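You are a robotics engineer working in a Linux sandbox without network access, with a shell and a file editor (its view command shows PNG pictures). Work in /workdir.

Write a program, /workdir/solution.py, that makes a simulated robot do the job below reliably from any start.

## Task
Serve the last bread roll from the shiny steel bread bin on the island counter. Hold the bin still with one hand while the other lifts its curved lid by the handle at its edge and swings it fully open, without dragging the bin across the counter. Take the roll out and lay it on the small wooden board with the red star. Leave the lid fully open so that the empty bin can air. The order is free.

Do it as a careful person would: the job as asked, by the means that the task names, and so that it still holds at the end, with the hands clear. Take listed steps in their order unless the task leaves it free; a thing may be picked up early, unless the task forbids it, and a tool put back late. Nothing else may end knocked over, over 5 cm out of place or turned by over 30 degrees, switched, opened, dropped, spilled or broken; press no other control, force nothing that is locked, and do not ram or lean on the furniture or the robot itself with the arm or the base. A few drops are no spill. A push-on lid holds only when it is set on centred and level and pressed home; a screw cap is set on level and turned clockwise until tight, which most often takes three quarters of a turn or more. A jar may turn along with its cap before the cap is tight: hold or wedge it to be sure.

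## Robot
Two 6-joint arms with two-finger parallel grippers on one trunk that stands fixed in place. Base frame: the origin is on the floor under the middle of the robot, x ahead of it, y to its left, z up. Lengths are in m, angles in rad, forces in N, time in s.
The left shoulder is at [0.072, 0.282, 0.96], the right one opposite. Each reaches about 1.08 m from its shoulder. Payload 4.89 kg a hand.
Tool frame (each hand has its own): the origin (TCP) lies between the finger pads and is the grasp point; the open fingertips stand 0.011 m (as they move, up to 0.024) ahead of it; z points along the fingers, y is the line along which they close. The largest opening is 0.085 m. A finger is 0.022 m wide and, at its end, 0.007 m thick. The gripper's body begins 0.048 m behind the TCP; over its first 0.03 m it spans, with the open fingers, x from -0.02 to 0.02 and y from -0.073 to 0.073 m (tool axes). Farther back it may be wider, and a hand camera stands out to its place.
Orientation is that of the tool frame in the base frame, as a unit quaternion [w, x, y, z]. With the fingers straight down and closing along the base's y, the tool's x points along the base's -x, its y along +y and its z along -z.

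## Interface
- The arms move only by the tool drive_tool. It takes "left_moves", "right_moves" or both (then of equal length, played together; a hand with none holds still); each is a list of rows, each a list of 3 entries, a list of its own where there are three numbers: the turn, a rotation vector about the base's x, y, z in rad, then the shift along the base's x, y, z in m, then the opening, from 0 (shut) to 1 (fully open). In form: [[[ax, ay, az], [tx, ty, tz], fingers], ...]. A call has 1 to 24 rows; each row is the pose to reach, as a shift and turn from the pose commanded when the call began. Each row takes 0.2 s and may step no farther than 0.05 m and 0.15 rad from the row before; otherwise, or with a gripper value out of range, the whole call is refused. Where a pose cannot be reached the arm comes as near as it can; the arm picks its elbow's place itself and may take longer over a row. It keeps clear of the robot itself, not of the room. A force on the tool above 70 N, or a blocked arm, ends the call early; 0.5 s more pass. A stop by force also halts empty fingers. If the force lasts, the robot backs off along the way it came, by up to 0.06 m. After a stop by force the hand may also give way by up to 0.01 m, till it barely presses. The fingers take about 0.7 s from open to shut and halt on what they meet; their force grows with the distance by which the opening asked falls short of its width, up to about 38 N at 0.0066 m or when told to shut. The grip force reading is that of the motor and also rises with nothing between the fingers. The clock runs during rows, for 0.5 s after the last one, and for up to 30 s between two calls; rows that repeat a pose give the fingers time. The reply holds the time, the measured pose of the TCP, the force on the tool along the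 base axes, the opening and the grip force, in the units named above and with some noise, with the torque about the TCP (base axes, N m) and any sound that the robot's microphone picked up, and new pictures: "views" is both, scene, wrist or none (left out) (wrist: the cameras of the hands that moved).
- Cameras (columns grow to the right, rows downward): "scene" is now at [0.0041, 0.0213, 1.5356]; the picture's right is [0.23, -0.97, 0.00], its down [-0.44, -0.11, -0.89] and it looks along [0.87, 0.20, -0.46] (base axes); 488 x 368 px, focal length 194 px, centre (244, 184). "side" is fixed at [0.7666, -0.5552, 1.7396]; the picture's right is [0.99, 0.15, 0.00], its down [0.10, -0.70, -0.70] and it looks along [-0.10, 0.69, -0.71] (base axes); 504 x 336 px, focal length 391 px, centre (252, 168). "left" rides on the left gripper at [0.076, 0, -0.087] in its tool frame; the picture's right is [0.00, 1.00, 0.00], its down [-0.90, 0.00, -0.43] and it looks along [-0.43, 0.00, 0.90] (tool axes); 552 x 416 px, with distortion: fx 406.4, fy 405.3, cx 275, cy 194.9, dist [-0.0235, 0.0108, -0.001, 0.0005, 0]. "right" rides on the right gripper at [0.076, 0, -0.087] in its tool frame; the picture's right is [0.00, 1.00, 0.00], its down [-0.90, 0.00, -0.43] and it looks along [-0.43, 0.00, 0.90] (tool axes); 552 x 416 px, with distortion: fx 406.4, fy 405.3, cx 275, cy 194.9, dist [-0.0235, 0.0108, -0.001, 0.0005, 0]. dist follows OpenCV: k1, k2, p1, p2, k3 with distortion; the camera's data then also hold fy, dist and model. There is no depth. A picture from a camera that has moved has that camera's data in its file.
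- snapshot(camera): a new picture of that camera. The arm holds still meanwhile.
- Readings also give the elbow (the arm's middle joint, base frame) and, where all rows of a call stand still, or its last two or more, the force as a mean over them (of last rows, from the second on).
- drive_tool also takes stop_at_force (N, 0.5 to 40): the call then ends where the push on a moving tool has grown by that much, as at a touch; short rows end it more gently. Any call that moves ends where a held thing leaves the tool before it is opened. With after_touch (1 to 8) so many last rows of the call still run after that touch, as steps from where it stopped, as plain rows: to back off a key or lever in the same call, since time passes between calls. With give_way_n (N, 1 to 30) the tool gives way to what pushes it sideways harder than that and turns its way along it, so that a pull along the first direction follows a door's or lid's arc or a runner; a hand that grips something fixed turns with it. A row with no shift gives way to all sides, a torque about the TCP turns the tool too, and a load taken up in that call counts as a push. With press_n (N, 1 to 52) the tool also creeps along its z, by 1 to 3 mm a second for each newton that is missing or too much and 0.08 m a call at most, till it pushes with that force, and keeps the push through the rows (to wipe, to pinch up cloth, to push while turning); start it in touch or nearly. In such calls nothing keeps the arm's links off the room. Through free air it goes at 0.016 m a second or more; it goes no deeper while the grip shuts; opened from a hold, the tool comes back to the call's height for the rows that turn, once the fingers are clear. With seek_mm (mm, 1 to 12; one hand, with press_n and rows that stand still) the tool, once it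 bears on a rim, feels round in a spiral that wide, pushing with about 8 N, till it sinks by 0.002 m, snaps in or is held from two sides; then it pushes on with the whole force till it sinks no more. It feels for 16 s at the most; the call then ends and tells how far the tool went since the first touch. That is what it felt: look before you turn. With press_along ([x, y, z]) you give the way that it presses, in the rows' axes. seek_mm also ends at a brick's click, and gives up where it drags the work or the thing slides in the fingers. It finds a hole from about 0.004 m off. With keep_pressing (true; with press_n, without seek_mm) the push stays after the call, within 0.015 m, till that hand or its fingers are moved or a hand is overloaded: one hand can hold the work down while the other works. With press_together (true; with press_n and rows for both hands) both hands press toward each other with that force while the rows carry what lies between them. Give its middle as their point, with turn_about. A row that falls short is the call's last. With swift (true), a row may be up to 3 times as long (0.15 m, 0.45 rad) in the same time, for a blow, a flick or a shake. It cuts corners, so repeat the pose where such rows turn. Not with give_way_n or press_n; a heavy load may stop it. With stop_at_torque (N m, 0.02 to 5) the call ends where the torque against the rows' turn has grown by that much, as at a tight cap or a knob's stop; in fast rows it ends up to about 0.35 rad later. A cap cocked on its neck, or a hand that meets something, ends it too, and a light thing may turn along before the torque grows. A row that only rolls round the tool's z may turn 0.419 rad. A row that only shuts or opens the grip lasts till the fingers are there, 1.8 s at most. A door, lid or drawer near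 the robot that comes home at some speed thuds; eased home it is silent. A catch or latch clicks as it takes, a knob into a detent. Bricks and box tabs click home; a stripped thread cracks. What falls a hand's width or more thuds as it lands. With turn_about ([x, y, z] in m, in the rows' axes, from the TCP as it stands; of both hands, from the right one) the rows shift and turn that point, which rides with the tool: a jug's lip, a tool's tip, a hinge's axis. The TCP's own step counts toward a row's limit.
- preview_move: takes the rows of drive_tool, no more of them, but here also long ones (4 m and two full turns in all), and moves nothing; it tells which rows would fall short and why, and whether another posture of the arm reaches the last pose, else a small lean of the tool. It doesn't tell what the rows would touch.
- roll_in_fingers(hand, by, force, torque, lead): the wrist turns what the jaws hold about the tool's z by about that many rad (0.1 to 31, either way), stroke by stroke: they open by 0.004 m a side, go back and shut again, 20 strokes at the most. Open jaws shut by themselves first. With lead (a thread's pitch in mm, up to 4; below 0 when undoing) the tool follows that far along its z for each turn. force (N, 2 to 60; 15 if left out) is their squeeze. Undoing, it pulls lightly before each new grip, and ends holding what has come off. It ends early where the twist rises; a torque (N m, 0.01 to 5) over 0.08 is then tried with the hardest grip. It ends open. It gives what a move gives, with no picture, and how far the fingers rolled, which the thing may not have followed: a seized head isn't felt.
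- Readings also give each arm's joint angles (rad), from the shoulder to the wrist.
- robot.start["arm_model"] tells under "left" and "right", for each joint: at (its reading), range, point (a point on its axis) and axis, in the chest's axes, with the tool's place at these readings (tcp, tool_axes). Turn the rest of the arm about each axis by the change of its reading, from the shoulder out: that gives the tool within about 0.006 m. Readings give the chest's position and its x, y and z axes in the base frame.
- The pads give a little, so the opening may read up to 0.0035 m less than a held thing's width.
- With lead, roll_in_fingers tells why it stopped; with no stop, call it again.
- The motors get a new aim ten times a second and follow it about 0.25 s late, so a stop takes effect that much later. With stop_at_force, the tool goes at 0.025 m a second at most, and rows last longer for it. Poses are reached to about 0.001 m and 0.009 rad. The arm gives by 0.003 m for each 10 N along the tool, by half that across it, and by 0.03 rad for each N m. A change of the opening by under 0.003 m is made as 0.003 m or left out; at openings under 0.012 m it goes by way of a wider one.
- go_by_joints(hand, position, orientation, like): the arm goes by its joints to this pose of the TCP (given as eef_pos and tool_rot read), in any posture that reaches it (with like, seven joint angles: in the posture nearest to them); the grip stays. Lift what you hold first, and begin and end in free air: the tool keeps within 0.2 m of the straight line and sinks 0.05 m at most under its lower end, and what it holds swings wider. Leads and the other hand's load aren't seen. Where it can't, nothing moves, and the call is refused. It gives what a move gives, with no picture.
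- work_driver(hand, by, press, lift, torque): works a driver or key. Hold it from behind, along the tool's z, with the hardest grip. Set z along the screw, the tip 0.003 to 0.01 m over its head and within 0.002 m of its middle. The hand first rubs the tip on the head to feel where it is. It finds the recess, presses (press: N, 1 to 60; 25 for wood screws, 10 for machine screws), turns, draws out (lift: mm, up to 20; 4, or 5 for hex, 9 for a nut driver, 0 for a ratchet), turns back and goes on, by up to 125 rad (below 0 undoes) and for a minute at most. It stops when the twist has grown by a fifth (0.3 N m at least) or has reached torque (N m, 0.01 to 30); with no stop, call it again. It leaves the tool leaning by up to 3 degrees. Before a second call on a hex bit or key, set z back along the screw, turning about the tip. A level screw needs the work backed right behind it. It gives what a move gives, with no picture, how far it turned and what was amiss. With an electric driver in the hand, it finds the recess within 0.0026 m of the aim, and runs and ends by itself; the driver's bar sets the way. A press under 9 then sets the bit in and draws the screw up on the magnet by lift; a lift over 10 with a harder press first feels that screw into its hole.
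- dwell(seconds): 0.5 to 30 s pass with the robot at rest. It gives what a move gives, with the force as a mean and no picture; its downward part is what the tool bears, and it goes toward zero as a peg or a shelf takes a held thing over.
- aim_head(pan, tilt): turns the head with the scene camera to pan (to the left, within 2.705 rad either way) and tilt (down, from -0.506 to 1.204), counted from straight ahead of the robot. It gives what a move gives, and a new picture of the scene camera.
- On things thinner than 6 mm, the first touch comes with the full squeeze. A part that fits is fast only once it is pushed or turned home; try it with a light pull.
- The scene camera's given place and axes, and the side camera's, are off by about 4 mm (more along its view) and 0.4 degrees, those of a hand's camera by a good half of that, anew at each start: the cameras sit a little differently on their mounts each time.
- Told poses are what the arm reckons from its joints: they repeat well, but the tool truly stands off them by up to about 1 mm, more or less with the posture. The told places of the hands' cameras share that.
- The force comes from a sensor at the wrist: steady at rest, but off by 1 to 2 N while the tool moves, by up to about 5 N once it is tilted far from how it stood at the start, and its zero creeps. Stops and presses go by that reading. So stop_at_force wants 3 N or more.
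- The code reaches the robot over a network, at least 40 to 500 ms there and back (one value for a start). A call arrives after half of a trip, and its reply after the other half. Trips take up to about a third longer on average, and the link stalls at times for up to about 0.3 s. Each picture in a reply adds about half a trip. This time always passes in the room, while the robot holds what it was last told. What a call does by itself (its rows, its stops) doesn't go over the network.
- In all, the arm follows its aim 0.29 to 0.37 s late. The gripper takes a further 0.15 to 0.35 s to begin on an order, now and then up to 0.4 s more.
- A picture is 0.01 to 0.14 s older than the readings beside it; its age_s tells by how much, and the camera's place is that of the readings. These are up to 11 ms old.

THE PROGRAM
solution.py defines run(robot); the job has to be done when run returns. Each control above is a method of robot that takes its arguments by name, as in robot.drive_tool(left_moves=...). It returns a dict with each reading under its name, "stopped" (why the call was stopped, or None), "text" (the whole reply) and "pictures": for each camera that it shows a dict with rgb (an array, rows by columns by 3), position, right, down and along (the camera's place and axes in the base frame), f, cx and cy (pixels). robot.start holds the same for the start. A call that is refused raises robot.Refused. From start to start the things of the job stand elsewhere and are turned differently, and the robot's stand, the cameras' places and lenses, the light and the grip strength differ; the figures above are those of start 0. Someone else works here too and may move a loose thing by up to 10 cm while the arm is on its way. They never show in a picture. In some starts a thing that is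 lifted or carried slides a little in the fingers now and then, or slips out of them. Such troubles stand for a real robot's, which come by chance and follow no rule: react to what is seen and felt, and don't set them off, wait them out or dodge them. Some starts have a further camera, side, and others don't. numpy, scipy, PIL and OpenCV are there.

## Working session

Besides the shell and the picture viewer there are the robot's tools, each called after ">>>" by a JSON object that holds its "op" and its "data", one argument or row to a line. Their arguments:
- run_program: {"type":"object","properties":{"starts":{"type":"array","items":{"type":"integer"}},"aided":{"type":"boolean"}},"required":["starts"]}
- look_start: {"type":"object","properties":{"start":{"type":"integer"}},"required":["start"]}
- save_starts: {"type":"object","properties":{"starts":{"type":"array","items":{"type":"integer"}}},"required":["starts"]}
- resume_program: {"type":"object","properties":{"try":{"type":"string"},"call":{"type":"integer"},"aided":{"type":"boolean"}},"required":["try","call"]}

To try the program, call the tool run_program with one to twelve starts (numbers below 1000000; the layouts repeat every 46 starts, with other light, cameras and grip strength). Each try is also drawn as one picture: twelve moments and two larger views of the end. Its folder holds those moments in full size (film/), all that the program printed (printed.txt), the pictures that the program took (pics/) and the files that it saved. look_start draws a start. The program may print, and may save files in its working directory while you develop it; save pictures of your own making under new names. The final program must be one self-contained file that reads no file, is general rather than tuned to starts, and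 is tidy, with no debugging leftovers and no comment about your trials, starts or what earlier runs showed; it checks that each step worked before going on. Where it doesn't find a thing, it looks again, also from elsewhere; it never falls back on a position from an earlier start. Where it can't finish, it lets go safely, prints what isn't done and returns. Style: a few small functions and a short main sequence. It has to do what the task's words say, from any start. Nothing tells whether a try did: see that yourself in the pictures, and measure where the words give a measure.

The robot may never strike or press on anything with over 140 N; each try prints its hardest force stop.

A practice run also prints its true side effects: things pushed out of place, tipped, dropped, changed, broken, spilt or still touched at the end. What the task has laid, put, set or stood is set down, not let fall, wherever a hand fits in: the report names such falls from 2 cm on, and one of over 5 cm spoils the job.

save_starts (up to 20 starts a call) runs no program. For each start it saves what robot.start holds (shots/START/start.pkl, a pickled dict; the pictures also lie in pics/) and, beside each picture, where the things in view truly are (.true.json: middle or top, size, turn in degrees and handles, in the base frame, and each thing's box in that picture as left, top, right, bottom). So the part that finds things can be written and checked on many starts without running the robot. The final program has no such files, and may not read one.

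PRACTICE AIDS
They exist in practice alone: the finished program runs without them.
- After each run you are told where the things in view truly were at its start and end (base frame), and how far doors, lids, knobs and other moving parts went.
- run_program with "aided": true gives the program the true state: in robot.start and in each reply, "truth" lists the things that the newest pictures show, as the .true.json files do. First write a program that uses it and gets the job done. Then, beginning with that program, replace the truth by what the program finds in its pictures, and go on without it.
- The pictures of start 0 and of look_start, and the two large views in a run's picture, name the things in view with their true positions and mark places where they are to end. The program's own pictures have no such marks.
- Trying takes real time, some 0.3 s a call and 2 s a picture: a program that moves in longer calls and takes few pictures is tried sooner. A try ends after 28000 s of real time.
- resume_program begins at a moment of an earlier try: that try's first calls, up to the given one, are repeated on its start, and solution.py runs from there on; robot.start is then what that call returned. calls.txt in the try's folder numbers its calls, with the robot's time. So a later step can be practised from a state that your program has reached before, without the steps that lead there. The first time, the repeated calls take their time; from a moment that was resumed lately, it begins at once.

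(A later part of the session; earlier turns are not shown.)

```bash
cd /workdir; cat solution.py | sed -n 521,1041p
```

```text
    radial, outward = mix(bin_.front, UP, arc + rad(7.5)), mix(bin_.front, UP, bar) + 0.5 * UP
    for s in (1, -1):
        add([[(0.124 * s, -0.15, BIN_FLOOR_Z), (0.124 * s, 0.15, BIN_FLOOR_Z)]], 5, s * bin_.front)
        add([[(-0.12, 0.1605 * s, 0.961), (0.12, 0.1605 * s, 0.961)]], 8, s * bin_.axis)
        for along, face in ((0.151, radial), (0.1605, radial), (0.1605, s * bin_.axis)):
            add(bin_.at(arc[:, None] + rad([0, 15]), WALL_R + 0.001, s * along), 1, face)
        add([bin_.at(bar, BAR_R, [-0.033, 0.033])], 5, outward, 0.0045 * s)
        add(bin_.at(bar, [0.128, 0.14], [[-0.038], [0.038]]), 2, outward, 0.0045 * s)
    return [np.concatenate(part) for part in zip(*parts)]


def bin_score(views, opened, poses, spread, per_point=False):
    """How well the views show the bin in these poses: in all, or on average over its edges in sight."""
    points, tangents, faces, radius = bin_edges(opened)
    points, tangents, faces = place(points, poses), place(tangents, poses, 0), place(faces, poses, 0)
    total, count = 0, 5
    for view in views:
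        sight = unit(view.eye - points)
        outline, facing = points + radius[:, None] * unit(np.cross(sight, tangents)), dot(faces, sight) > 0.1
        total = total + dot(view.agreement(outline, tangents, spread), facing)
        if per_point:
            count = count + dot(view.sample(view.free, outline), facing)
    return total / count if per_point else total


def fit_bin(views, bin_, spreads, turn):
    """The bin refitted near where it was, and how well each view shows it there (about 1 if well)."""
    pose = climb(partial(bin_score, views, bin_.opened), bin_.pose, spreads, [1, 1, turn])[0]
    quality = [bin_score([view], bin_.opened, pose[None], spreads[-1], True)[0] for view in views]
    return Bin(*pose, bin_.opened), quality


def refit_bin(close, earlier, bin_):
    """The bin and its lid's angle from the close and the earlier views together; None if it has been moved since."""
    angles = np.unique(np.clip(bin_.opened + rad(np.arange(-3, 3.1, 0.5)), 0, LID_TRAVEL))
    fits = [fit_bin(close + earlier, Bin(*bin_.pose, angle), (0.002, 0.0015), 0) for angle in angles]
    bin_, quality = max(fits, key=lambda fit: sum(fit[1]) + 0.2 * (fit[0].opened == bin_.opened))
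    return bin_ if np.mean(quality[:len(close)]) > 0.46 else None


def find_bin(views, known):
    """The bin and how far its lid is open: where it was known to be, else wherever it shows best."""
    expected = known.opened if known else 0.0
    for bin_ in (known, None) if known else (None,):
        if not bin_:
            pose = search(partial(bin_score, views, expected), np.arange(0.65, 1.05, 0.015),
                          np.arange(-0.3, 0.55, 0.015), rad(np.arange(0, 180, 6)), (0.007, 0.005, 0.002), [1, 1, 6])[0]
            bin_ = Bin(*pose)
        opened = lid_angle(views[:2], bin_, expected)
        bin_, quality = fit_bin(views[:2], Bin(*bin_.pose, opened), (0.003, 0.002), 6)
        if max(quality) > 0.65:
            return bin_


def lid_angle(views, bin_, expected):
    """How far the lid is open: its edges have to fit, and the dark inside has to show up to its rim."""
    angles = rad(np.arange(0, 86))
    heights = np.array([bin_score(views, angle, bin_.pose[None], 0.0015)[0] for angle in angles])
    points = bin_.at(angles[:, None], LID_R, np.linspace(-0.11, 0.11, 9))
    for view in views:
        sight = unit(view.eye - points)
        facing = dot(sight, mix(bin_.front, UP, angles)[:, None]) > 0.25
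        inside = bin_.local(points - sight * (points[..., 2:] - HINGE_Z) / sight[..., 2:])[..., 0] < LID_R
        dark = view.free * (0.5 - ramp(view.tone[..., 1], np.log(60), np.log(100)))
        heights += 3 * np.cumsum((view.sample(dark, points) * facing * inside).mean(-1))
    # Being shut, or the hand on the handle, tells the angle more finely than the cameras, unless they clearly differ.
    as_expected = np.abs(angles - expected) < rad(4.5)
    return expected if heights[as_expected].max() > heights.max() - 8 else angles[heights.argmax()]


def board_score(views, poses, spread):
    """For each view up to 1 for wood that fills the board's outline and ends there, and up to 0.5 for the star."""
    u, v = grid(np.linspace(-1, 1, 7), np.linspace(-1, 1, 5))
    rim = np.maximum(np.abs(u), np.abs(v)) == 1
    spots = np.c_[u, v] * (BOARD_HALF - 0.007), np.c_[u, v][rim] * (BOARD_HALF + 0.01), [[STAR_AT, 0]]
    inside, outside, star = (place(np.c_[xy, np.full(len(xy), BOARD_Z)], poses) for xy in spots)
    total = 0
    for view in views:
        wood = view.free * ramp(view.warmth, 0.42, 0.6) * ramp(view.redness, 0.1, 0.2)
        filled = view.sample(wood, inside, spread).mean(-1) - 1.5 * view.sample(wood, outside, spread).mean(-1)
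        red = view.sample(view.free * ramp(view.redness, 0.5, 0.7), star, spread + 0.002)[:, 0]
        total = total + np.maximum(filled, -0.2) + 0.5 * red
    return total


def find_board(views, known=None):
    """The board. A known one, which may be mostly hidden, is kept unless it shows clearly better elsewhere."""
    score = partial(board_score, views)
    pose, height = search(score, np.arange(0.55, 1.1, 0.02), np.arange(-0.5, 0.6, 0.02), rad(np.arange(0, 180, 15)),
                          (0.01, 0.006, 0.003), [1, 1, 12])
    if known and (norm((pose - known.pose)[:2]) < 0.02 or score(known.pose[None], 0.003)[0] > height - 0.15):
        return known
    return Flat(*pose, BOARD_Z) if height > (0.4 if known else 0.9) else None


def find_bowl(views, bin_):
    """The fruit bowl, which the arms have to keep clear of, by its rim."""
    around = rad(np.arange(0, 360, 6))
    rim, tangents = BOWL_R * heading(around) + BOWL_Z * UP, heading(around + np.pi / 2)

    def score(poses, spread):
        shown = sum(view.agreement(rim + poses[:, None] * [1, 1, 0], tangents, spread).mean(-1) for view in views)
        return shown * (bin_.distance(poses * [1, 1, 0] + BOWL_Z * UP) > BOWL_R / 2)

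    pose, height = search(score, np.arange(0.6, 1.05, 0.01), np.arange(-0.7, 0.7, 0.01), [0], (0.006, 0.004), [1, 1, 0])
    return Flat(*pose, BOWL_Z) if height > 0.5 else None


def bare_spots(views, counter):
    """A few places of plain counter with room around them, those first that both hands reach best."""
    spots = np.stack(grid(np.arange(0.55, 1.0, 0.02), np.arange(-0.3, 0.45, 0.02), [COUNTER_Z]), -1)
    disc = np.vstack([radius * heading(rad(np.arange(0, 360, 30))) for radius in (0.025, 0.05)])
    bare = np.zeros(len(spots), bool)
    for view in views:
        tones = view.sample(view.tone, spots[:, None] + disc, 0.002)
        seen = view.sample(view.free, spots[:, None] + disc).min(-1) > 0.5
        beside = view.sample(view.tone, counter.board.centre + 2.3 * disc[12:], 0.002)
        difference = np.median(tones, 1) - np.median(beside, 0)
        plain = np.ptp(tones, axis=1).max(-1) < 0.35
        bare |= seen & plain & (np.ptp(difference, axis=1) < 0.12) & (np.abs(difference[:, 1]) < 0.5)
    spots = spots[bare & (counter.distance(spots + 0.09 * UP) > 0.07) & ~counter.on_board(spots, -0.05)]
    spots = spots[np.argsort(np.maximum(*(norm(spots - shoulder(hand)) for hand in SIDE)))]
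    apart = []
    for spot in spots:
        if all(norm(spot - other) > 0.05 for other in apart):
            apart.append(spot)
    return np.reshape(apart[:8], (-1, 3))


def roll_score(views, counter, poses, spread):
    """How well the views show the outline of a roll in these poses, filled with the colour of crust."""
    centre = poses * [1, 1, 0]
    centre[:, 2] = counter.height(centre) + ROLL_RISE
    axes, around = np.swapaxes(frame(UP, heading(poses[:, 2])), 1, 2), rad(np.arange(0, 360, 12))
    total = 0
    for view in views:
        sight = (axes @ (view.eye - centre)[..., None])[..., 0] / ROLL_HALF
        across, near = frame(sight, [1.0, 0.01, 0.02])[:, None], 1 / dot(sight, sight)[:, None, None]
        ring = mix(across[..., 0], across[..., 1], around) * ROLL_HALF @ axes
        tangents = unit(mix(across[..., 1], -across[..., 0], around) * ROLL_HALF @ axes)
        middle = centre[:, None] + near * (view.eye - centre)[:, None]
        crust = view.free * ramp(view.warmth, 0.25, 0.4) * ramp(view.redness, 0.05, 0.12)
        filled = view.sample(crust, middle + 0.6 * ring[:, ::3], spread).mean(-1)
        outline = view.agreement(middle + np.sqrt(1 - near) * ring, tangents, spread)
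        total = total + filled * np.minimum(outline, 1).mean(-1)
    return total


def find_roll(views, counter, near=None, least=0.6):
    """The roll, anywhere on the counter or within a few centimetres of `near`."""
    xs, ys = np.arange(0.5, 1.15, 0.012), np.arange(-0.5, 0.65, 0.012)
    if near is not None:
        xs, ys = near[:2, None] + np.arange(-0.04, 0.041, 0.008)
    pose, height = search(partial(roll_score, views, counter), xs, ys, rad(np.arange(0, 180, 30)),
                          (0.005, 0.003, 0.0012), [1, 1, 40])
    return Flat(*pose, counter.height(pose * [1, 1, 0]) + ROLL_RISE) if height > least else None


# ---------------------------------------------------------------- moving

class Unfinished(Exception):
    """The job cannot go on."""


class Arms:
    """The robot, its latest readings, and what each hand was last told."""

    def __init__(self, robot):
        self.robot, self.now, self.chance = robot, robot.start, np.random.default_rng(0)
        self.width = {hand: min(self.now[hand + "_gripper_width"], JAW) for hand in SIDE}
        self.aim = {hand: self.pose(hand) for hand in SIDE}
        self.mount = {hand: mount_error(self.now["pictures"][hand], *self.pose(hand)) for hand in SIDE}
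        self.cameras = [*SIDE] + [camera for camera in self.now["pictures"] if camera not in SIDE]

    def pose(self, hand):
        return (np.array(self.now[hand + "_eef_pos"]),
                Rotation.from_quat(np.roll(self.now[hand + "_tool_rot"], -1)).as_matrix())

    def joints(self, hand):
        return np.delete(self.now[hand + "_joint angles"], 2)

    def rest(self):
        self.now = self.robot.dwell(seconds=0.5)
        return self.now

    def force_at_rest(self, hand):
        return np.array(self.rest()[hand + "_contact_force"])

    def half_shut(self, hand):
        return 0.04 < self.width[hand] < JAW - 0.01

    def balls(self, hand):
        return arm_balls(hand, self.joints(hand), self.width[hand])

    def look(self, cameras=None):
        """New views from these cameras, or from all with the hands' first."""
        balls = [self.balls(hand) for hand in SIDE]
        shifts = {hand: self.pose(hand)[1] @ self.mount[hand] for hand in SIDE}
        return [View(self.robot.snapshot(camera=camera)["pictures"][camera], shifts.get(camera, 0), balls)
                for camera in cameras or self.cameras]

    def follow(self, hand, p, R, **options):
        """Drive through these poses, one a row. False if something stopped the hand."""
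        for k in range(0, len(p), 24):
            p0, R0 = self.aim[hand]
            turns = Rotation.from_matrix(R[k:k + 24] @ R0.T).as_rotvec()
            rows = [[t.tolist(), s.tolist(), self.width[hand] / JAW] for t, s in zip(turns, p[k:k + 24] - p0)]
            self.now = self.robot.drive_tool(**{hand + "_moves": rows}, **options)
            if self.now["stopped"]:
                self.aim[hand] = self.pose(hand)
                return False
            self.aim[hand] = p[k:k + 24][-1], R[k:k + 24][-1]
        return True

    def line(self, hand, p, R=None, step=0.02, **options):
        """Drive straight to a pose."""
        p0, R0 = self.aim[hand]
        turn = np.zeros(3) if R is None else Rotation.from_matrix(R @ R0.T).as_rotvec()
        rows = int(max(norm(p - p0) / step, norm(turn) / 0.1)) + 1
        share = np.arange(1, rows + 1)[:, None] / rows
        return self.follow(hand, p0 + share * (p - p0), Rotation.from_rotvec(share * turn).as_matrix() @ R0, **options)

    def touch(self, hand, p, force):
        """Creep toward p until the hand bears on something or gets no farther. False if the hand meets nothing."""
        way, free = unit(p - self.aim[hand][0]), self.force_at_rest(hand)
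        for _ in range(3):
            before = self.aim[hand][0]
            if self.line(hand, p, step=0.001, stop_at_force=force) or "blocked" in self.now["stopped"]:
                return False
            if norm(self.aim[hand][0] - before) < 0.0015 or (free - self.force_at_rest(hand)) @ way > 1:
                break
        return True

    def grip(self, hand, width):
        self.width[hand] = float(np.clip(width, 0, JAW))
        self.line(hand, self.aim[hand][0])

    def route(self, hand, goal, distance):
        """Joint angles along a way to goal that keeps clear of the things and the other arm; None if none is found."""
        start, other = self.joints(hand), self.balls(OTHER[hand])
        share = np.sin(np.linspace(0, np.pi / 2, 101))[:, None] ** 2  # Finest near the ends, where things are close.
        straight = start + share * (goal - start)
        shapes = 4 * share * (1 - share) * np.hstack([share ** 0, share ** 4, (1 - share) ** 4])

        def gaps(q):
            balls = arm_balls(hand, q, self.width[hand])
            load = distance(links(hand, q)[0]) - 0.03 if self.half_shut(hand) else np.inf
            return reduce(np.minimum, [clearances(balls, distance).min(-1), arm_gap(balls, other) - 0.015,
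                                       3 * wrist_room(hand, q, self.width[hand]) + 0.025, load])

        def lack(q):
            return (np.maximum(wanted - gaps(q), 0).max(-1)
                    + 0.1 * np.maximum(min(joint_room(start), 0) - joint_room(q), 0).max(-1))

        first, last = gaps(straight[[0, -1]])
        wanted = np.minimum(0.04, np.minimum(first + 0.1 * share[:, 0], last + 0.1 * (1 - share[:, 0])))
        for _ in range(5):
            bend = np.zeros((3, 6))
            for spread in (0.3, 0.3, 0.3, 0.2, 0.2, 0.15, 0.1, 0.05):
                if lack(straight + shapes @ bend) > 0.003:
                    bends = np.vstack([[bend], bend + spread * self.chance.normal(size=(60, 3, 6))])
                    bend = bends[(lack(straight + shapes @ bends) + 0.004 * norm(bends).sum(-1)).argmin()]
            way = straight + shapes @ bend
            if gaps(way).min() > min(first, max(last, 0), 0.015) - 0.004:
                return way

    def travel(self, hand, p, R, distance, step=0.035):
        """Go to a pose through free air. False if there is no way or the hand did not get there."""
        way = self.route(hand, joints_for(hand, p, R), distance)
        if way is None:
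            return False
        ps, Rs = links(hand, way)[:2]
        turns = Rotation.from_matrix(Rs[1:] @ np.swapaxes(Rs[:-1], 1, 2)).magnitude()
        rows = np.r_[0, np.cumsum(np.maximum(norm(np.diff(ps, axis=0)) / step, turns / 0.095) + 1e-6)]
        marks = np.linspace(0, rows[-1], int(rows[-1]) + 2)[1:]
        self.aim[hand] = links(hand, way[0])[:2]
        self.follow(hand, *links(hand, np.stack([np.interp(marks, rows, q) for q in way.T], -1))[:2])
        self.aim[hand] = self.pose(hand)
        return norm(self.aim[hand][0] - p) < 0.012


# ---------------------------------------------------------------- the job

# For each hand: where its camera stands and the y that it looks at. The later ones serve to look again.
LOOKOUTS = [{"left": ((0.56, 0.3, 1.45), 0.2), "right": ((0.56, -0.2, 1.45), -0.02)},
            {"left": ((0.58, 0.5, 1.4), 0.35), "right": ((0.56, -0.05, 1.35), -0.05)},
            {"left": ((0.56, 0.1, 1.37), 0.1), "right": ((0.58, -0.4, 1.42), -0.25)}]
FULLY_OPEN = LID_TRAVEL - rad(2)


def stand_back(arms, counter, hands=(*SIDE,), lookout=LOOKOUTS[0]):
    """Bring the hands, open, to where they are clear of everything and overlook the counter."""
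    for hand in hands * 2:
        eye, y = lookout[hand]
        p, R = camera_pose(np.array(eye), np.array([0.85, y, HINGE_Z]), [-1, 0, 0])
        if norm(arms.pose(hand)[0] - p) > 0.012:
            if holds_roll(arms, hand):
                here, axes = arms.pose(hand)
                set_down(arms, hand, np.r_[here[:2], counter.height(here) + ROLL_RISE], axes)
            arms.width[hand] = JAW
            arms.travel(hand, p, R, counter.distance)


def survey(arms, counter, lookouts=LOOKOUTS):
    """Find the bin with its lid, the board, the bowl and some bare counter; returns the hands' views."""
    views = []
    for lookout in lookouts:
        stand_back(arms, counter, lookout=lookout)
        views = arms.look() + views
        bin_, board = find_bin(views, counter.bin), find_board(views)
        if bin_ and board:
            counter.bin, counter.board = bin_, board
            counter.bowl = counter.bowl or find_bowl(views, bin_)
            counter.bare = bare_spots(views[:2], counter)
            return views[:2]
    raise Unfinished("the board is not to be seen" if bin_ else "the bread bin is not to be seen")


def hold_bin(arms, hand, p, R):
    """Press the shut fingertips down on the rim of an end wall. False if they did not meet it."""
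    if not (arms.line(hand, p + 0.008 * UP, R, step=0.005, stop_at_force=8) and arms.touch(hand, p - 0.008 * UP, 4)):
        return False
    free, still = arms.force_at_rest(hand), [np.array([part] * 8) for part in arms.aim[hand]]
    arms.follow(hand, *still, press_n=32, press_along=[0, 0, -1], keep_pressing=True)
    return (arms.force_at_rest(hand) - free)[2] > 10


def on_handle(arms, hand):
    """Whether the shut fingers stand as far apart as the handle's bar is thick."""
    return 0.004 < arms.now[hand + "_gripper_width"] < 0.012


def swing_to(arms, hand, bin_, how, last, step, force):
    """Swing the lid on to the angle `last`, or until it resists with that force. False if the handle is not held."""
    arms.grip(hand, 0.014)  # A fresh grip, so that no strain builds up against the hinge.
    arms.grip(hand, 0)
    if on_handle(arms, hand):
        angles = np.arange(last, bin_.opened + step / 2, -step)[::-1]
        arms.follow(hand, *swing_pose(bin_, *how, angles), stop_at_force=force)
    if not on_handle(arms, hand):
        return False
    p, R = arms.pose(hand)
    front, _, height = bin_.local(p + (fingertip(0.01) - 0.011) * R[:, 2])
    bin_.opened = float(np.clip(np.arctan2(height, front) - BAR_SHUT, 0, LID_TRAVEL))
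    return True


def swing_lid(arms, hand, bin_, how, force):
    """Take the handle and swing the lid, in stretches and at last slowly, until its stop is felt."""
    if not arms.line(hand, *swing_pose(bin_, *how, bin_.opened), step=0.004, stop_at_force=6):
        return
    for last in rad([27, 54, 79]):
        if bin_.opened < last - rad(2):
            if not swing_to(arms, hand, bin_, how, last, rad(2), force) or bin_.opened < last - rad(3):
                return
    for share in (0.27, 0.33, 0.4, 0.55, 0.8):
        before = bin_.opened
        if not swing_to(arms, hand, bin_, how, LID_TRAVEL + rad(1.5), rad(0.4), share * force):
            return
        if bin_.opened > LID_TRAVEL - rad(1 if bin_.opened < before + rad(0.4) else 0.3):
            return


def try_opening(arms, counter, views, force, wary):
    """One hand holds the bin down while the other swings the lid; both end just clear of the bin."""
    cost, holder, opener, hold, swing = plan_opening(counter)
    if cost >= HOPELESS:
        raise Unfinished("the hands cannot reach the bin and its handle together")
    (p, R), (bar_p, bar_R) = hold_pose(counter.bin, *hold), swing_pose(counter.bin, *swing, counter.bin.opened)
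    arms.width.update({holder: 0.0, opener: 0.026})
    if not (arms.travel(opener, bar_p - 0.09 * bar_R[:, 2], bar_R, counter.distance)
            and arms.travel(holder, p + 0.06 * UP, R, counter.distance)):
        return
    seen = refit_bin(arms.look([holder, opener]), views, counter.bin)
    if wary and not seen:
        return
    counter.bin = seen or counter.bin
    if hold_bin(arms, holder, *hold_pose(counter.bin, *hold)):
        swing_lid(arms, opener, counter.bin, swing, force)
        arms.grip(opener, 0.022)
        arms.line(opener, arms.aim[opener][0] - 0.05 * arms.aim[opener][1][:, 2])
    arms.line(holder, arms.aim[holder][0] + 0.06 * UP)


def open_bin(arms, counter, enough=FULLY_OPEN):
    """Open the lid, more firmly at each attempt, until the cameras show it fully open; returns the last views."""
    views = survey(arms, counter)
    for attempt, force in enumerate((15, 15, 20, 28, 40)):
        if counter.bin.opened < FULLY_OPEN:
            try_opening(arms, counter, views, force, wary=attempt < 2)
            views = survey(arms, counter, LOOKOUTS[attempt % 3:] + LOOKOUTS)
    if counter.bin.opened < enough:
        raise Unfinished("the lid is not fully open")
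    return views


def locate_roll(arms, counter, views):
    """Look at the roll from close by: where the views suggest it, in the bin, on the board; else survey anew."""
    for lookout in LOOKOUTS[1:] + [None]:
        guess = find_roll(views, counter)
        for target in [thing.centre for thing in (guess, counter.bin, Flat(*counter.board.pose, HINGE_Z)) if thing]:
            looks = {hand: plan_look(hand, target, counter, arms.joints(hand)) for hand in SIDE}
            hand = min(looks, key=lambda hand: looks[hand][0])
            stand_back(arms, counter, (OTHER[hand],))
            if looks[hand][0] < HOPELESS and arms.travel(hand, *looks[hand][1:], counter.distance):
                roll = find_roll(arms.look([hand]), counter)
                if roll:
                    return roll
        if lookout:
            views = survey(arms, counter, [lookout] + LOOKOUTS)
    raise Unfinished("the roll is not to be seen")


def holds_roll(arms, hand):
    """Whether the fingers, half shut and at rest, feel something between them."""
    return arms.half_shut(hand) and any(arms.rest()[hand + "_finger_force"] > 0.4 for _ in range(3))


def pick_roll(arms, counter, roll, plan, wary):
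    """Reach in along the plan's path, take the roll gently and come out again. True if it is then held."""
    hand, path, passed = plan.hand, plan.path, []
    stand_back(arms, counter, (OTHER[hand],))
    if not arms.travel(hand, path[3], plan.R, counter.distance):
        return False
    for k in (2, 1, 0):
        if k == 0 and wary:
            shift = np.abs((find_roll(arms.look([hand]), counter, roll.centre, -1).centre - roll.centre) @ plan.R)
            if (shift > [0.02, 0.008, 0.02]).any():
                break
        passed.append(path[k + 1])
        arms.line(hand, path[k], plan.R, step=0.005, stop_at_force=5)
        if norm(arms.pose(hand)[0] - path[k]) > 0.007:
            break
    else:
        arms.grip(hand, SQUEEZE * 2 * norm(plan.R[:, 1] @ roll.axes * ROLL_HALF))
    for p in reversed(passed):
        arms.line(hand, p, step=0.012)
    return holds_roll(arms, hand)


def put_back(arms, hand, path):
    """Return the held roll along the path by which it was taken, and come out again."""
    for p in path[2::-1]:
        arms.line(hand, p, step=0.005, stop_at_force=5)
    if norm(arms.pose(hand)[0] - path[0]) < 0.015:
        arms.grip(hand, JAW)
    for p in path[1:]:
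        arms.line(hand, p, step=0.012)


def set_down(arms, hand, p, R):
    """Lower the roll from above p until it is borne, let go of it and withdraw. False if nothing bears it."""
    if not arms.line(hand, p + 0.02 * UP, R, step=0.004, stop_at_force=5):
        arms.line(hand, arms.aim[hand][0] + 0.008 * UP)
    borne = arms.touch(hand, p - 0.025 * UP, 3)
    if borne:
        arms.grip(hand, JAW)
    arms.line(hand, above(*arms.aim[hand]), step=0.01)
    return borne


def lay_roll(arms, counter, hand, offset, R, detour):
    """Bring the held roll over the board, check that the board is still there, and set the roll down."""
    for _ in range(3):
        spots = landing_spots(counter, detour)
        (p,), (drop_R,), (cost,) = plan_drop(hand, offset[None], R[None], spots, counter.distance)
        if cost >= HOPELESS or not arms.travel(hand, above(p, drop_R), drop_R, counter.distance, 0.025):
            return False
        if not holds_roll(arms, hand):
            return False
        board = find_board(arms.look(), counter.board)
        if board is counter.board:
            return set_down(arms, hand, p, drop_R)
        if not board:
            return False
        counter.board = board
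    return False


def move_roll(arms, counter, roll, wary):
    """Carry the roll to the board or, if no hand can, to where the other one can take it. True if it was set down."""
    detour = 2 if counter.bin.holds(roll.centre) else 50
    plan = plan_carry(roll, landing_spots(counter), counter)
    if plan.cost > detour:
        plan = plan_carry(roll, landing_spots(counter, detour), counter)
    if plan.cost >= HOPELESS:
        raise Unfinished("no hand can take the roll where it lies")
    if not pick_roll(arms, counter, roll, plan, wary):
        return False
    if lay_roll(arms, counter, plan.hand, plan.path[0] - roll.centre, plan.R, detour):
        return True
    if holds_roll(arms, plan.hand) and arms.travel(plan.hand, plan.path[3], plan.R, counter.distance):
        put_back(arms, plan.hand, plan.path)
    return False


def serve_roll(arms, counter, views):
    """Move the roll until it has been set down and is seen lying well on the board."""
    laid = False
    for attempt in range(7):
        roll = locate_roll(arms, counter, views)
        if laid and counter.on_board(roll.centre, 0.025):
            return
        laid = attempt < 6 and move_roll(arms, counter, roll, wary=attempt < 2)
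        views = survey(arms, counter)
    raise Unfinished("the roll is not on the board")


def run(robot):
    arms, counter = Arms(robot), Counter()
    left_to_do = "open the lid and lay the roll on the board"
    try:
        views = open_bin(arms, counter, enough=rad(75))
        left_to_do = "lay the roll on the board"
        serve_roll(arms, counter, views)
        left_to_do = "leave the lid fully open"
        open_bin(arms, counter)
        print("Done: the roll lies on the board and the lid is fully open.")
    except (Unfinished, robot.Refused) as reason:
        print(f"Could not {left_to_do}: {reason}")
        stand_back(arms, counter)
```

>>> {"op": "run_program", "data": {
  "starts": [13817,13818,13819,13820,13823,13824,13826,13827,13828,13829,13832,13833]
}}

```text
start 13817: the program ran to its end; ended at 222 s after 110 calls; force stops 0; side effects: none; picture: runs/057_start13817/film.png
truly, at the start (base frame, m): bread bin middle [0.824, 0.176, 1.029], turned -150.0 degrees; bread bin lid middle [0.786, 0.241, 1.06], turned to -0.0 degrees (shut 0.0, open 82.0); breakfast board middle [0.914, -0.18, 0.956], turned 107.0 degrees
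truly, at the end (base frame, m): bread bin middle [0.824, 0.176, 1.029], turned -150.0 degrees; bread bin lid middle [0.859, 0.116, 1.065], turned to 82.0 degrees (shut 0.0, open 82.0); bread roll middle [0.912, -0.177, 0.982]; breakfast board middle [0.914, -0.18, 0.956], turned 107.0 degrees
truly, parts that move: bread bin lid turns from 0 (shut) to 82 (open) degrees: -0 at the start, -0 to 82 on the way, 82 at the end; tin cupboard top drawer slides from 0 (shut) to 225 (open) mm: 0 at the start, 0 to 0 on the way, 0 at the end
Done: the roll lies on the board and the lid is fully open.

start 13818: the program ran to its end; ended at 167 s after 80 calls; force stops 0; side effects: none; picture: runs/057_start13818/film.png
truly, at the start (base frame, m): bread bin middle [0.849, 0.204, 1.029], turned -162.0 degrees; bread bin lid middle [0.826, 0.276, 1.06], turned to -0.0 degrees (shut 0.0, open 82.0); breakfast board middle [0.857, -0.1, 0.956], turned -80.0 degrees
truly, at the end (base frame, m): bread bin middle [0.849, 0.204, 1.029], turned -162.0 degrees; bread bin lid middle [0.87, 0.139, 1.065], turned to 82.0 degrees (shut 0.0, open 82.0); bread roll middle [0.829, -0.101, 0.982]; breakfast board middle [0.857, -0.1, 0.956], turned -80.0 degrees
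truly, parts that move: bread bin lid turns from 0 (shut) to 82 (open) degrees: -0 at the start, -0 to 82 on the way, 82 at the end; tin cupboard top drawer slides from 0 (shut) to 225 (open) mm: 0 at the start, 0 to 0 on the way, 0 at the end; salad cupboard top drawer slides from 0 (shut) to 225 (open) mm: 0 at the start, 0 to 0 on the way, 0 at the end
Done: the roll lies on the board and the lid is fully open.

start 13819: the program ran to its end; ended at 214 s after 83 calls; force stops 0; side effects: none; picture: runs/057_start13819/film.png
truly, at the start (base frame, m): bread bin middle [0.893, 0.192, 1.029], turned -147.0 degrees; bread bin lid middle [0.853, 0.255, 1.06], turned to -0.0 degrees (shut 0.0, open 82.0); breakfast board middle [0.865, -0.123, 0.956], turned -179.0 degrees
truly, at the end (base frame, m): bread bin middle [0.893, 0.192, 1.029], turned -147.0 degrees; bread bin lid middle [0.93, 0.134, 1.065], turned to 82.0 degrees (shut 0.0, open 82.0); bread roll middle [0.866, -0.101, 0.982]; breakfast board middle [0.865, -0.123, 0.956], turned -179.0 degrees
truly, parts that move: bread bin lid turns from 0 (shut) to 82 (open) degrees: -0 at the start, -0 to 82 on the way, 82 at the end; tin cupboard top drawer slides from 0 (shut) to 225 (open) mm: 0 at the start, 0 to 0 on the way, 0 at the end
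Done: the roll lies on the board and the lid is fully open.

start 13820: the program ran to its end; ended at 154 s after 81 calls; force stops 0; side effects: none; picture: runs/057_start13820/film.png
truly, at the start (base frame, m): bread bin middle [0.848, 0.247, 1.029], turned -110.0 degrees; bread bin lid middle [0.777, 0.272, 1.06], turned to -0.0 degrees (shut 0.0, open 82.0); breakfast board middle [0.859, -0.108, 0.956], turned -109.0 degrees
truly, at the end (base frame, m): bread bin middle [0.848, 0.247, 1.029], turned -110.0 degrees; bread bin lid middle [0.913, 0.224, 1.065], turned to 82.0 degrees (shut 0.0, open 82.0); bread roll middle [0.846, -0.099, 0.982]; breakfast board middle [0.859, -0.108, 0.956], turned -109.0 degrees
truly, parts that move: bread bin lid turns from 0 (shut) to 82 (open) degrees: -0 at the start, -0 to 82 on the way, 82 at the end; tin cupboard top drawer slides from 0 (shut) to 225 (open) mm: 0 at the start, 0 to 0 on the way, 0 at the end
Done: the roll lies on the board and the lid is fully open.

start 13823: the program ran to its end; ended at 194 s after 79 calls; force stops 0; side effects: none; picture: runs/057_start13823/film.png
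truly, at the start (base frame, m): bread bin middle [0.96, 0.15, 1.029], turned -90.0 degrees; bread bin lid middle [0.885, 0.15, 1.06], turned to -0.0 degrees (shut 0.0, open 82.0); breakfast board middle [0.814, -0.132, 0.956], turned -65.0 degrees
truly, at the end (base frame, m): bread bin middle [0.96, 0.15, 1.029], turned -90.0 degrees; bread bin lid middle [1.029, 0.15, 1.065], turned to 82.0 degrees (shut 0.0, open 82.0); bread roll middle [0.815, -0.127, 0.982]; breakfast board middle [0.814, -0.132, 0.956], turned -65.0 degrees
truly, parts that move: bread bin lid turns from 0 (shut) to 82 (open) degrees: -0 at the start, -0 to 82 on the way, 82 at the end; tin cupboard top drawer slides from 0 (shut) to 225 (open) mm: 0 at the start, 0 to 0 on the way, 0 at the end; salad cupboard top drawer slides from 0 (shut) to 225 (open) mm: 0 at the start, 0 to 0 on the way, 0 at the end
Done: the roll lies on the board and the lid is fully open.

start 13824: the program ran to its end; ended at 172 s after 79 calls; force stops 0; side effects: none; picture: runs/057_start13824/film.png
truly, at the start (base frame, m): bread bin middle [0.811, 0.149, 1.029], turned -113.0 degrees; bread bin lid middle [0.742, 0.178, 1.06], turned to -0.0 degrees (shut 0.0, open 82.0); breakfast board middle [0.695, -0.159, 0.956], turned 0.0 degrees
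truly, at the end (base frame, m): bread bin middle [0.811, 0.149, 1.029], turned -113.0 degrees; bread bin lid middle [0.875, 0.123, 1.065], turned to 82.0 degrees (shut 0.0, open 82.0); bread roll middle [0.697, -0.156, 0.982]; breakfast board middle [0.695, -0.159, 0.956], turned 0.0 degrees
truly, parts that move: bread bin lid turns from 0 (shut) to 82 (open) degrees: -0 at the start, -0 to 82 on the way, 82 at the end; tin cupboard top drawer slides from 0 (shut) to 225 (open) mm: 0 at the start, 0 to 0 on the way, 0 at the end
Done: the roll lies on the board and the lid is fully open.

start 13826: the program ran to its end; ended at 221 s after 110 calls; force stops 0; side effects: none; picture: runs/057_start13826/film.png
truly, at the start (base frame, m): bread bin middle [0.833, 0.221, 1.029], turned -168.0 degrees; bread bin lid middle [0.817, 0.294, 1.06], turned to -0.0 degrees (shut 0.0, open 82.0); breakfast board middle [0.916, -0.059, 0.956], turned -27.0 degrees
truly, at the end (base frame, m): bread bin middle [0.833, 0.221, 1.029], turned -168.0 degrees; bread bin lid middle [0.847, 0.154, 1.065], turned to 82.0 degrees (shut 0.0, open 82.0); bread roll middle [0.916, -0.056, 0.982]; breakfast board middle [0.916, -0.059, 0.956], turned -27.0 degrees; apple middle [0.793, -0.33, 0.988], turned 90.0 degrees
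truly, parts that move: bread bin lid turns from 0 (shut) to 82 (open) degrees: -0 at the start, -0 to 82 on the way, 82 at the end; tin cupboard top drawer slides from 0 (shut) to 225 (open) mm: 0 at the start, 0 to 0 on the way, 0 at the end
Done: the roll lies on the board and the lid is fully open.

start 13827: the program ran to its end; ended at 181 s after 80 calls; force stops 0; side effects: none; picture: runs/057_start13827/film.png
truly, at the start (base frame, m): bread bin middle [0.938, 0.196, 1.029], turned -168.0 degrees; bread bin lid middle [0.923, 0.27, 1.06], turned to -0.0 degrees (shut 0.0, open 82.0); breakfast board middle [0.871, -0.105, 0.956], turned 146.0 degrees
truly, at the end (base frame, m): bread bin middle [0.938, 0.196, 1.029], turned -168.0 degrees; bread bin lid middle [0.952, 0.129, 1.065], turned to 82.0 degrees (shut 0.0, open 82.0); bread roll middle [0.872, -0.101, 0.982]; breakfast board middle [0.871, -0.105, 0.956], turned 146.0 degrees
truly, parts that move: bread bin lid turns from 0 (shut) to 82 (open) degrees: -0 at the start, -0 to 82 on the way, 82 at the end; tin cupboard top drawer slides from 0 (shut) to 225 (open) mm: 0 at the start, 0 to 0 on the way, 0 at the end
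Done: the roll lies on the board and the lid is fully open.

start 13828: the program ran to its end; ended at 181 s after 81 calls; force stops 0; side effects: none; picture: runs/057_start13828/film.png
truly, at the start (base frame, m): bread bin middle [0.832, 0.23, 1.029], turned -41.0 degrees; bread bin lid middle [0.783, 0.173, 1.06], turned to -0.0 degrees (shut 0.0, open 82.0); breakfast board middle [0.951, -0.101, 0.956], turned -105.0 degrees
truly, at the end (base frame, m): bread bin middle [0.832, 0.23, 1.029], turned -41.0 degrees; bread bin lid middle [0.877, 0.282, 1.065], turned to 82.0 degrees (shut 0.0, open 82.0); bread roll middle [0.951, -0.099, 0.982]; breakfast board middle [0.951, -0.101, 0.956], turned -105.0 degrees
truly, parts that move: bread bin lid turns from 0 (shut) to 82 (open) degrees: -0 at the start, -0 to 82 on the way, 82 at the end; tin cupboard top drawer slides from 0 (shut) to 225 (open) mm: 0 at the start, 0 to 0 on the way, 0 at the end
Done: the roll lies on the board and the lid is fully open.

start 13829: the program ran to its end; ended at 236 s after 114 calls; force stops 0; side effects: none; picture: runs/057_start13829/film.png
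truly, at the start (base frame, m): bread bin middle [0.853, 0.22, 1.029], turned -143.0 degrees; bread bin lid middle [0.808, 0.28, 1.06], turned to -0.0 degrees (shut 0.0, open 82.0); breakfast board middle [0.948, -0.089, 0.956], turned -9.0 degrees
truly, at the end (base frame, m): bread bin middle [0.853, 0.22, 1.029], turned -143.0 degrees; bread bin lid middle [0.894, 0.165, 1.065], turned to 82.0 degrees (shut 0.0, open 82.0); bread roll middle [0.946, -0.087, 0.982]; breakfast board middle [0.948, -0.089, 0.956], turned -9.0 degrees
truly, parts that move: bread bin lid turns from 0 (shut) to 82 (open) degrees: -0 at the start, -0 to 82 on the way, 82 at the end; tin cupboard top drawer slides from 0 (shut) to 225 (open) mm: 0 at the start, 0 to 0 on the way, 0 at the end
Done: the roll lies on the board and the lid is fully open.

start 13832: the program ran to its end; ended at 166 s after 80 calls; force stops 0; side effects: none; picture: runs/057_start13832/film.png
truly, at the start (base frame, m): bread bin middle [0.911, 0.193, 1.029], turned -102.0 degrees; bread bin lid middle [0.838, 0.21, 1.06], turned to -0.0 degrees (shut 0.0, open 82.0); breakfast board middle [0.913, -0.094, 0.956], turned -105.0 degrees
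truly, at the end (base frame, m): bread bin middle [0.911, 0.193, 1.029], turned -102.0 degrees; bread bin lid middle [0.978, 0.178, 1.065], turned to 82.0 degrees (shut 0.0, open 82.0); bread roll middle [0.893, -0.088, 0.982]; breakfast board middle [0.913, -0.094, 0.956], turned -105.0 degrees
truly, parts that move: bread bin lid turns from 0 (shut) to 82 (open) degrees: -0 at the start, -0 to 82 on the way, 82 at the end; tin cupboard top drawer slides from 0 (shut) to 225 (open) mm: 0 at the start, 0 to 0 on the way, 0 at the end
Done: the roll lies on the board and the lid is fully open.

start 13833: the program ran to its end; ended at 169 s after 79 calls; force stops 0; side effects: none; picture: runs/057_start13833/film.png
truly, at the start (base frame, m): bread bin middle [0.84, 0.222, 1.029], turned -96.0 degrees; bread bin lid middle [0.765, 0.23, 1.06], turned to -0.0 degrees (shut 0.0, open 82.0); breakfast board middle [0.797, -0.088, 0.956], turned -55.0 degrees
truly, at the end (base frame, m): bread bin middle [0.84, 0.222, 1.029], turned -97.0 degrees; bread bin lid middle [0.908, 0.214, 1.065], turned to 82.0 degrees (shut 0.0, open 82.0); bread roll middle [0.797, -0.091, 0.982]; breakfast board middle [0.797, -0.088, 0.956], turned -55.0 degrees
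truly, parts that move: bread bin lid turns from 0 (shut) to 82 (open) degrees: -0 at the start, -0 to 82 on the way, 82 at the end; tin cupboard top drawer slides from 0 (shut) to 225 (open) mm: 0 at the start, 0 to 0 on the way, 0 at the end
Done: the roll lies on the board and the lid is fully open.
```

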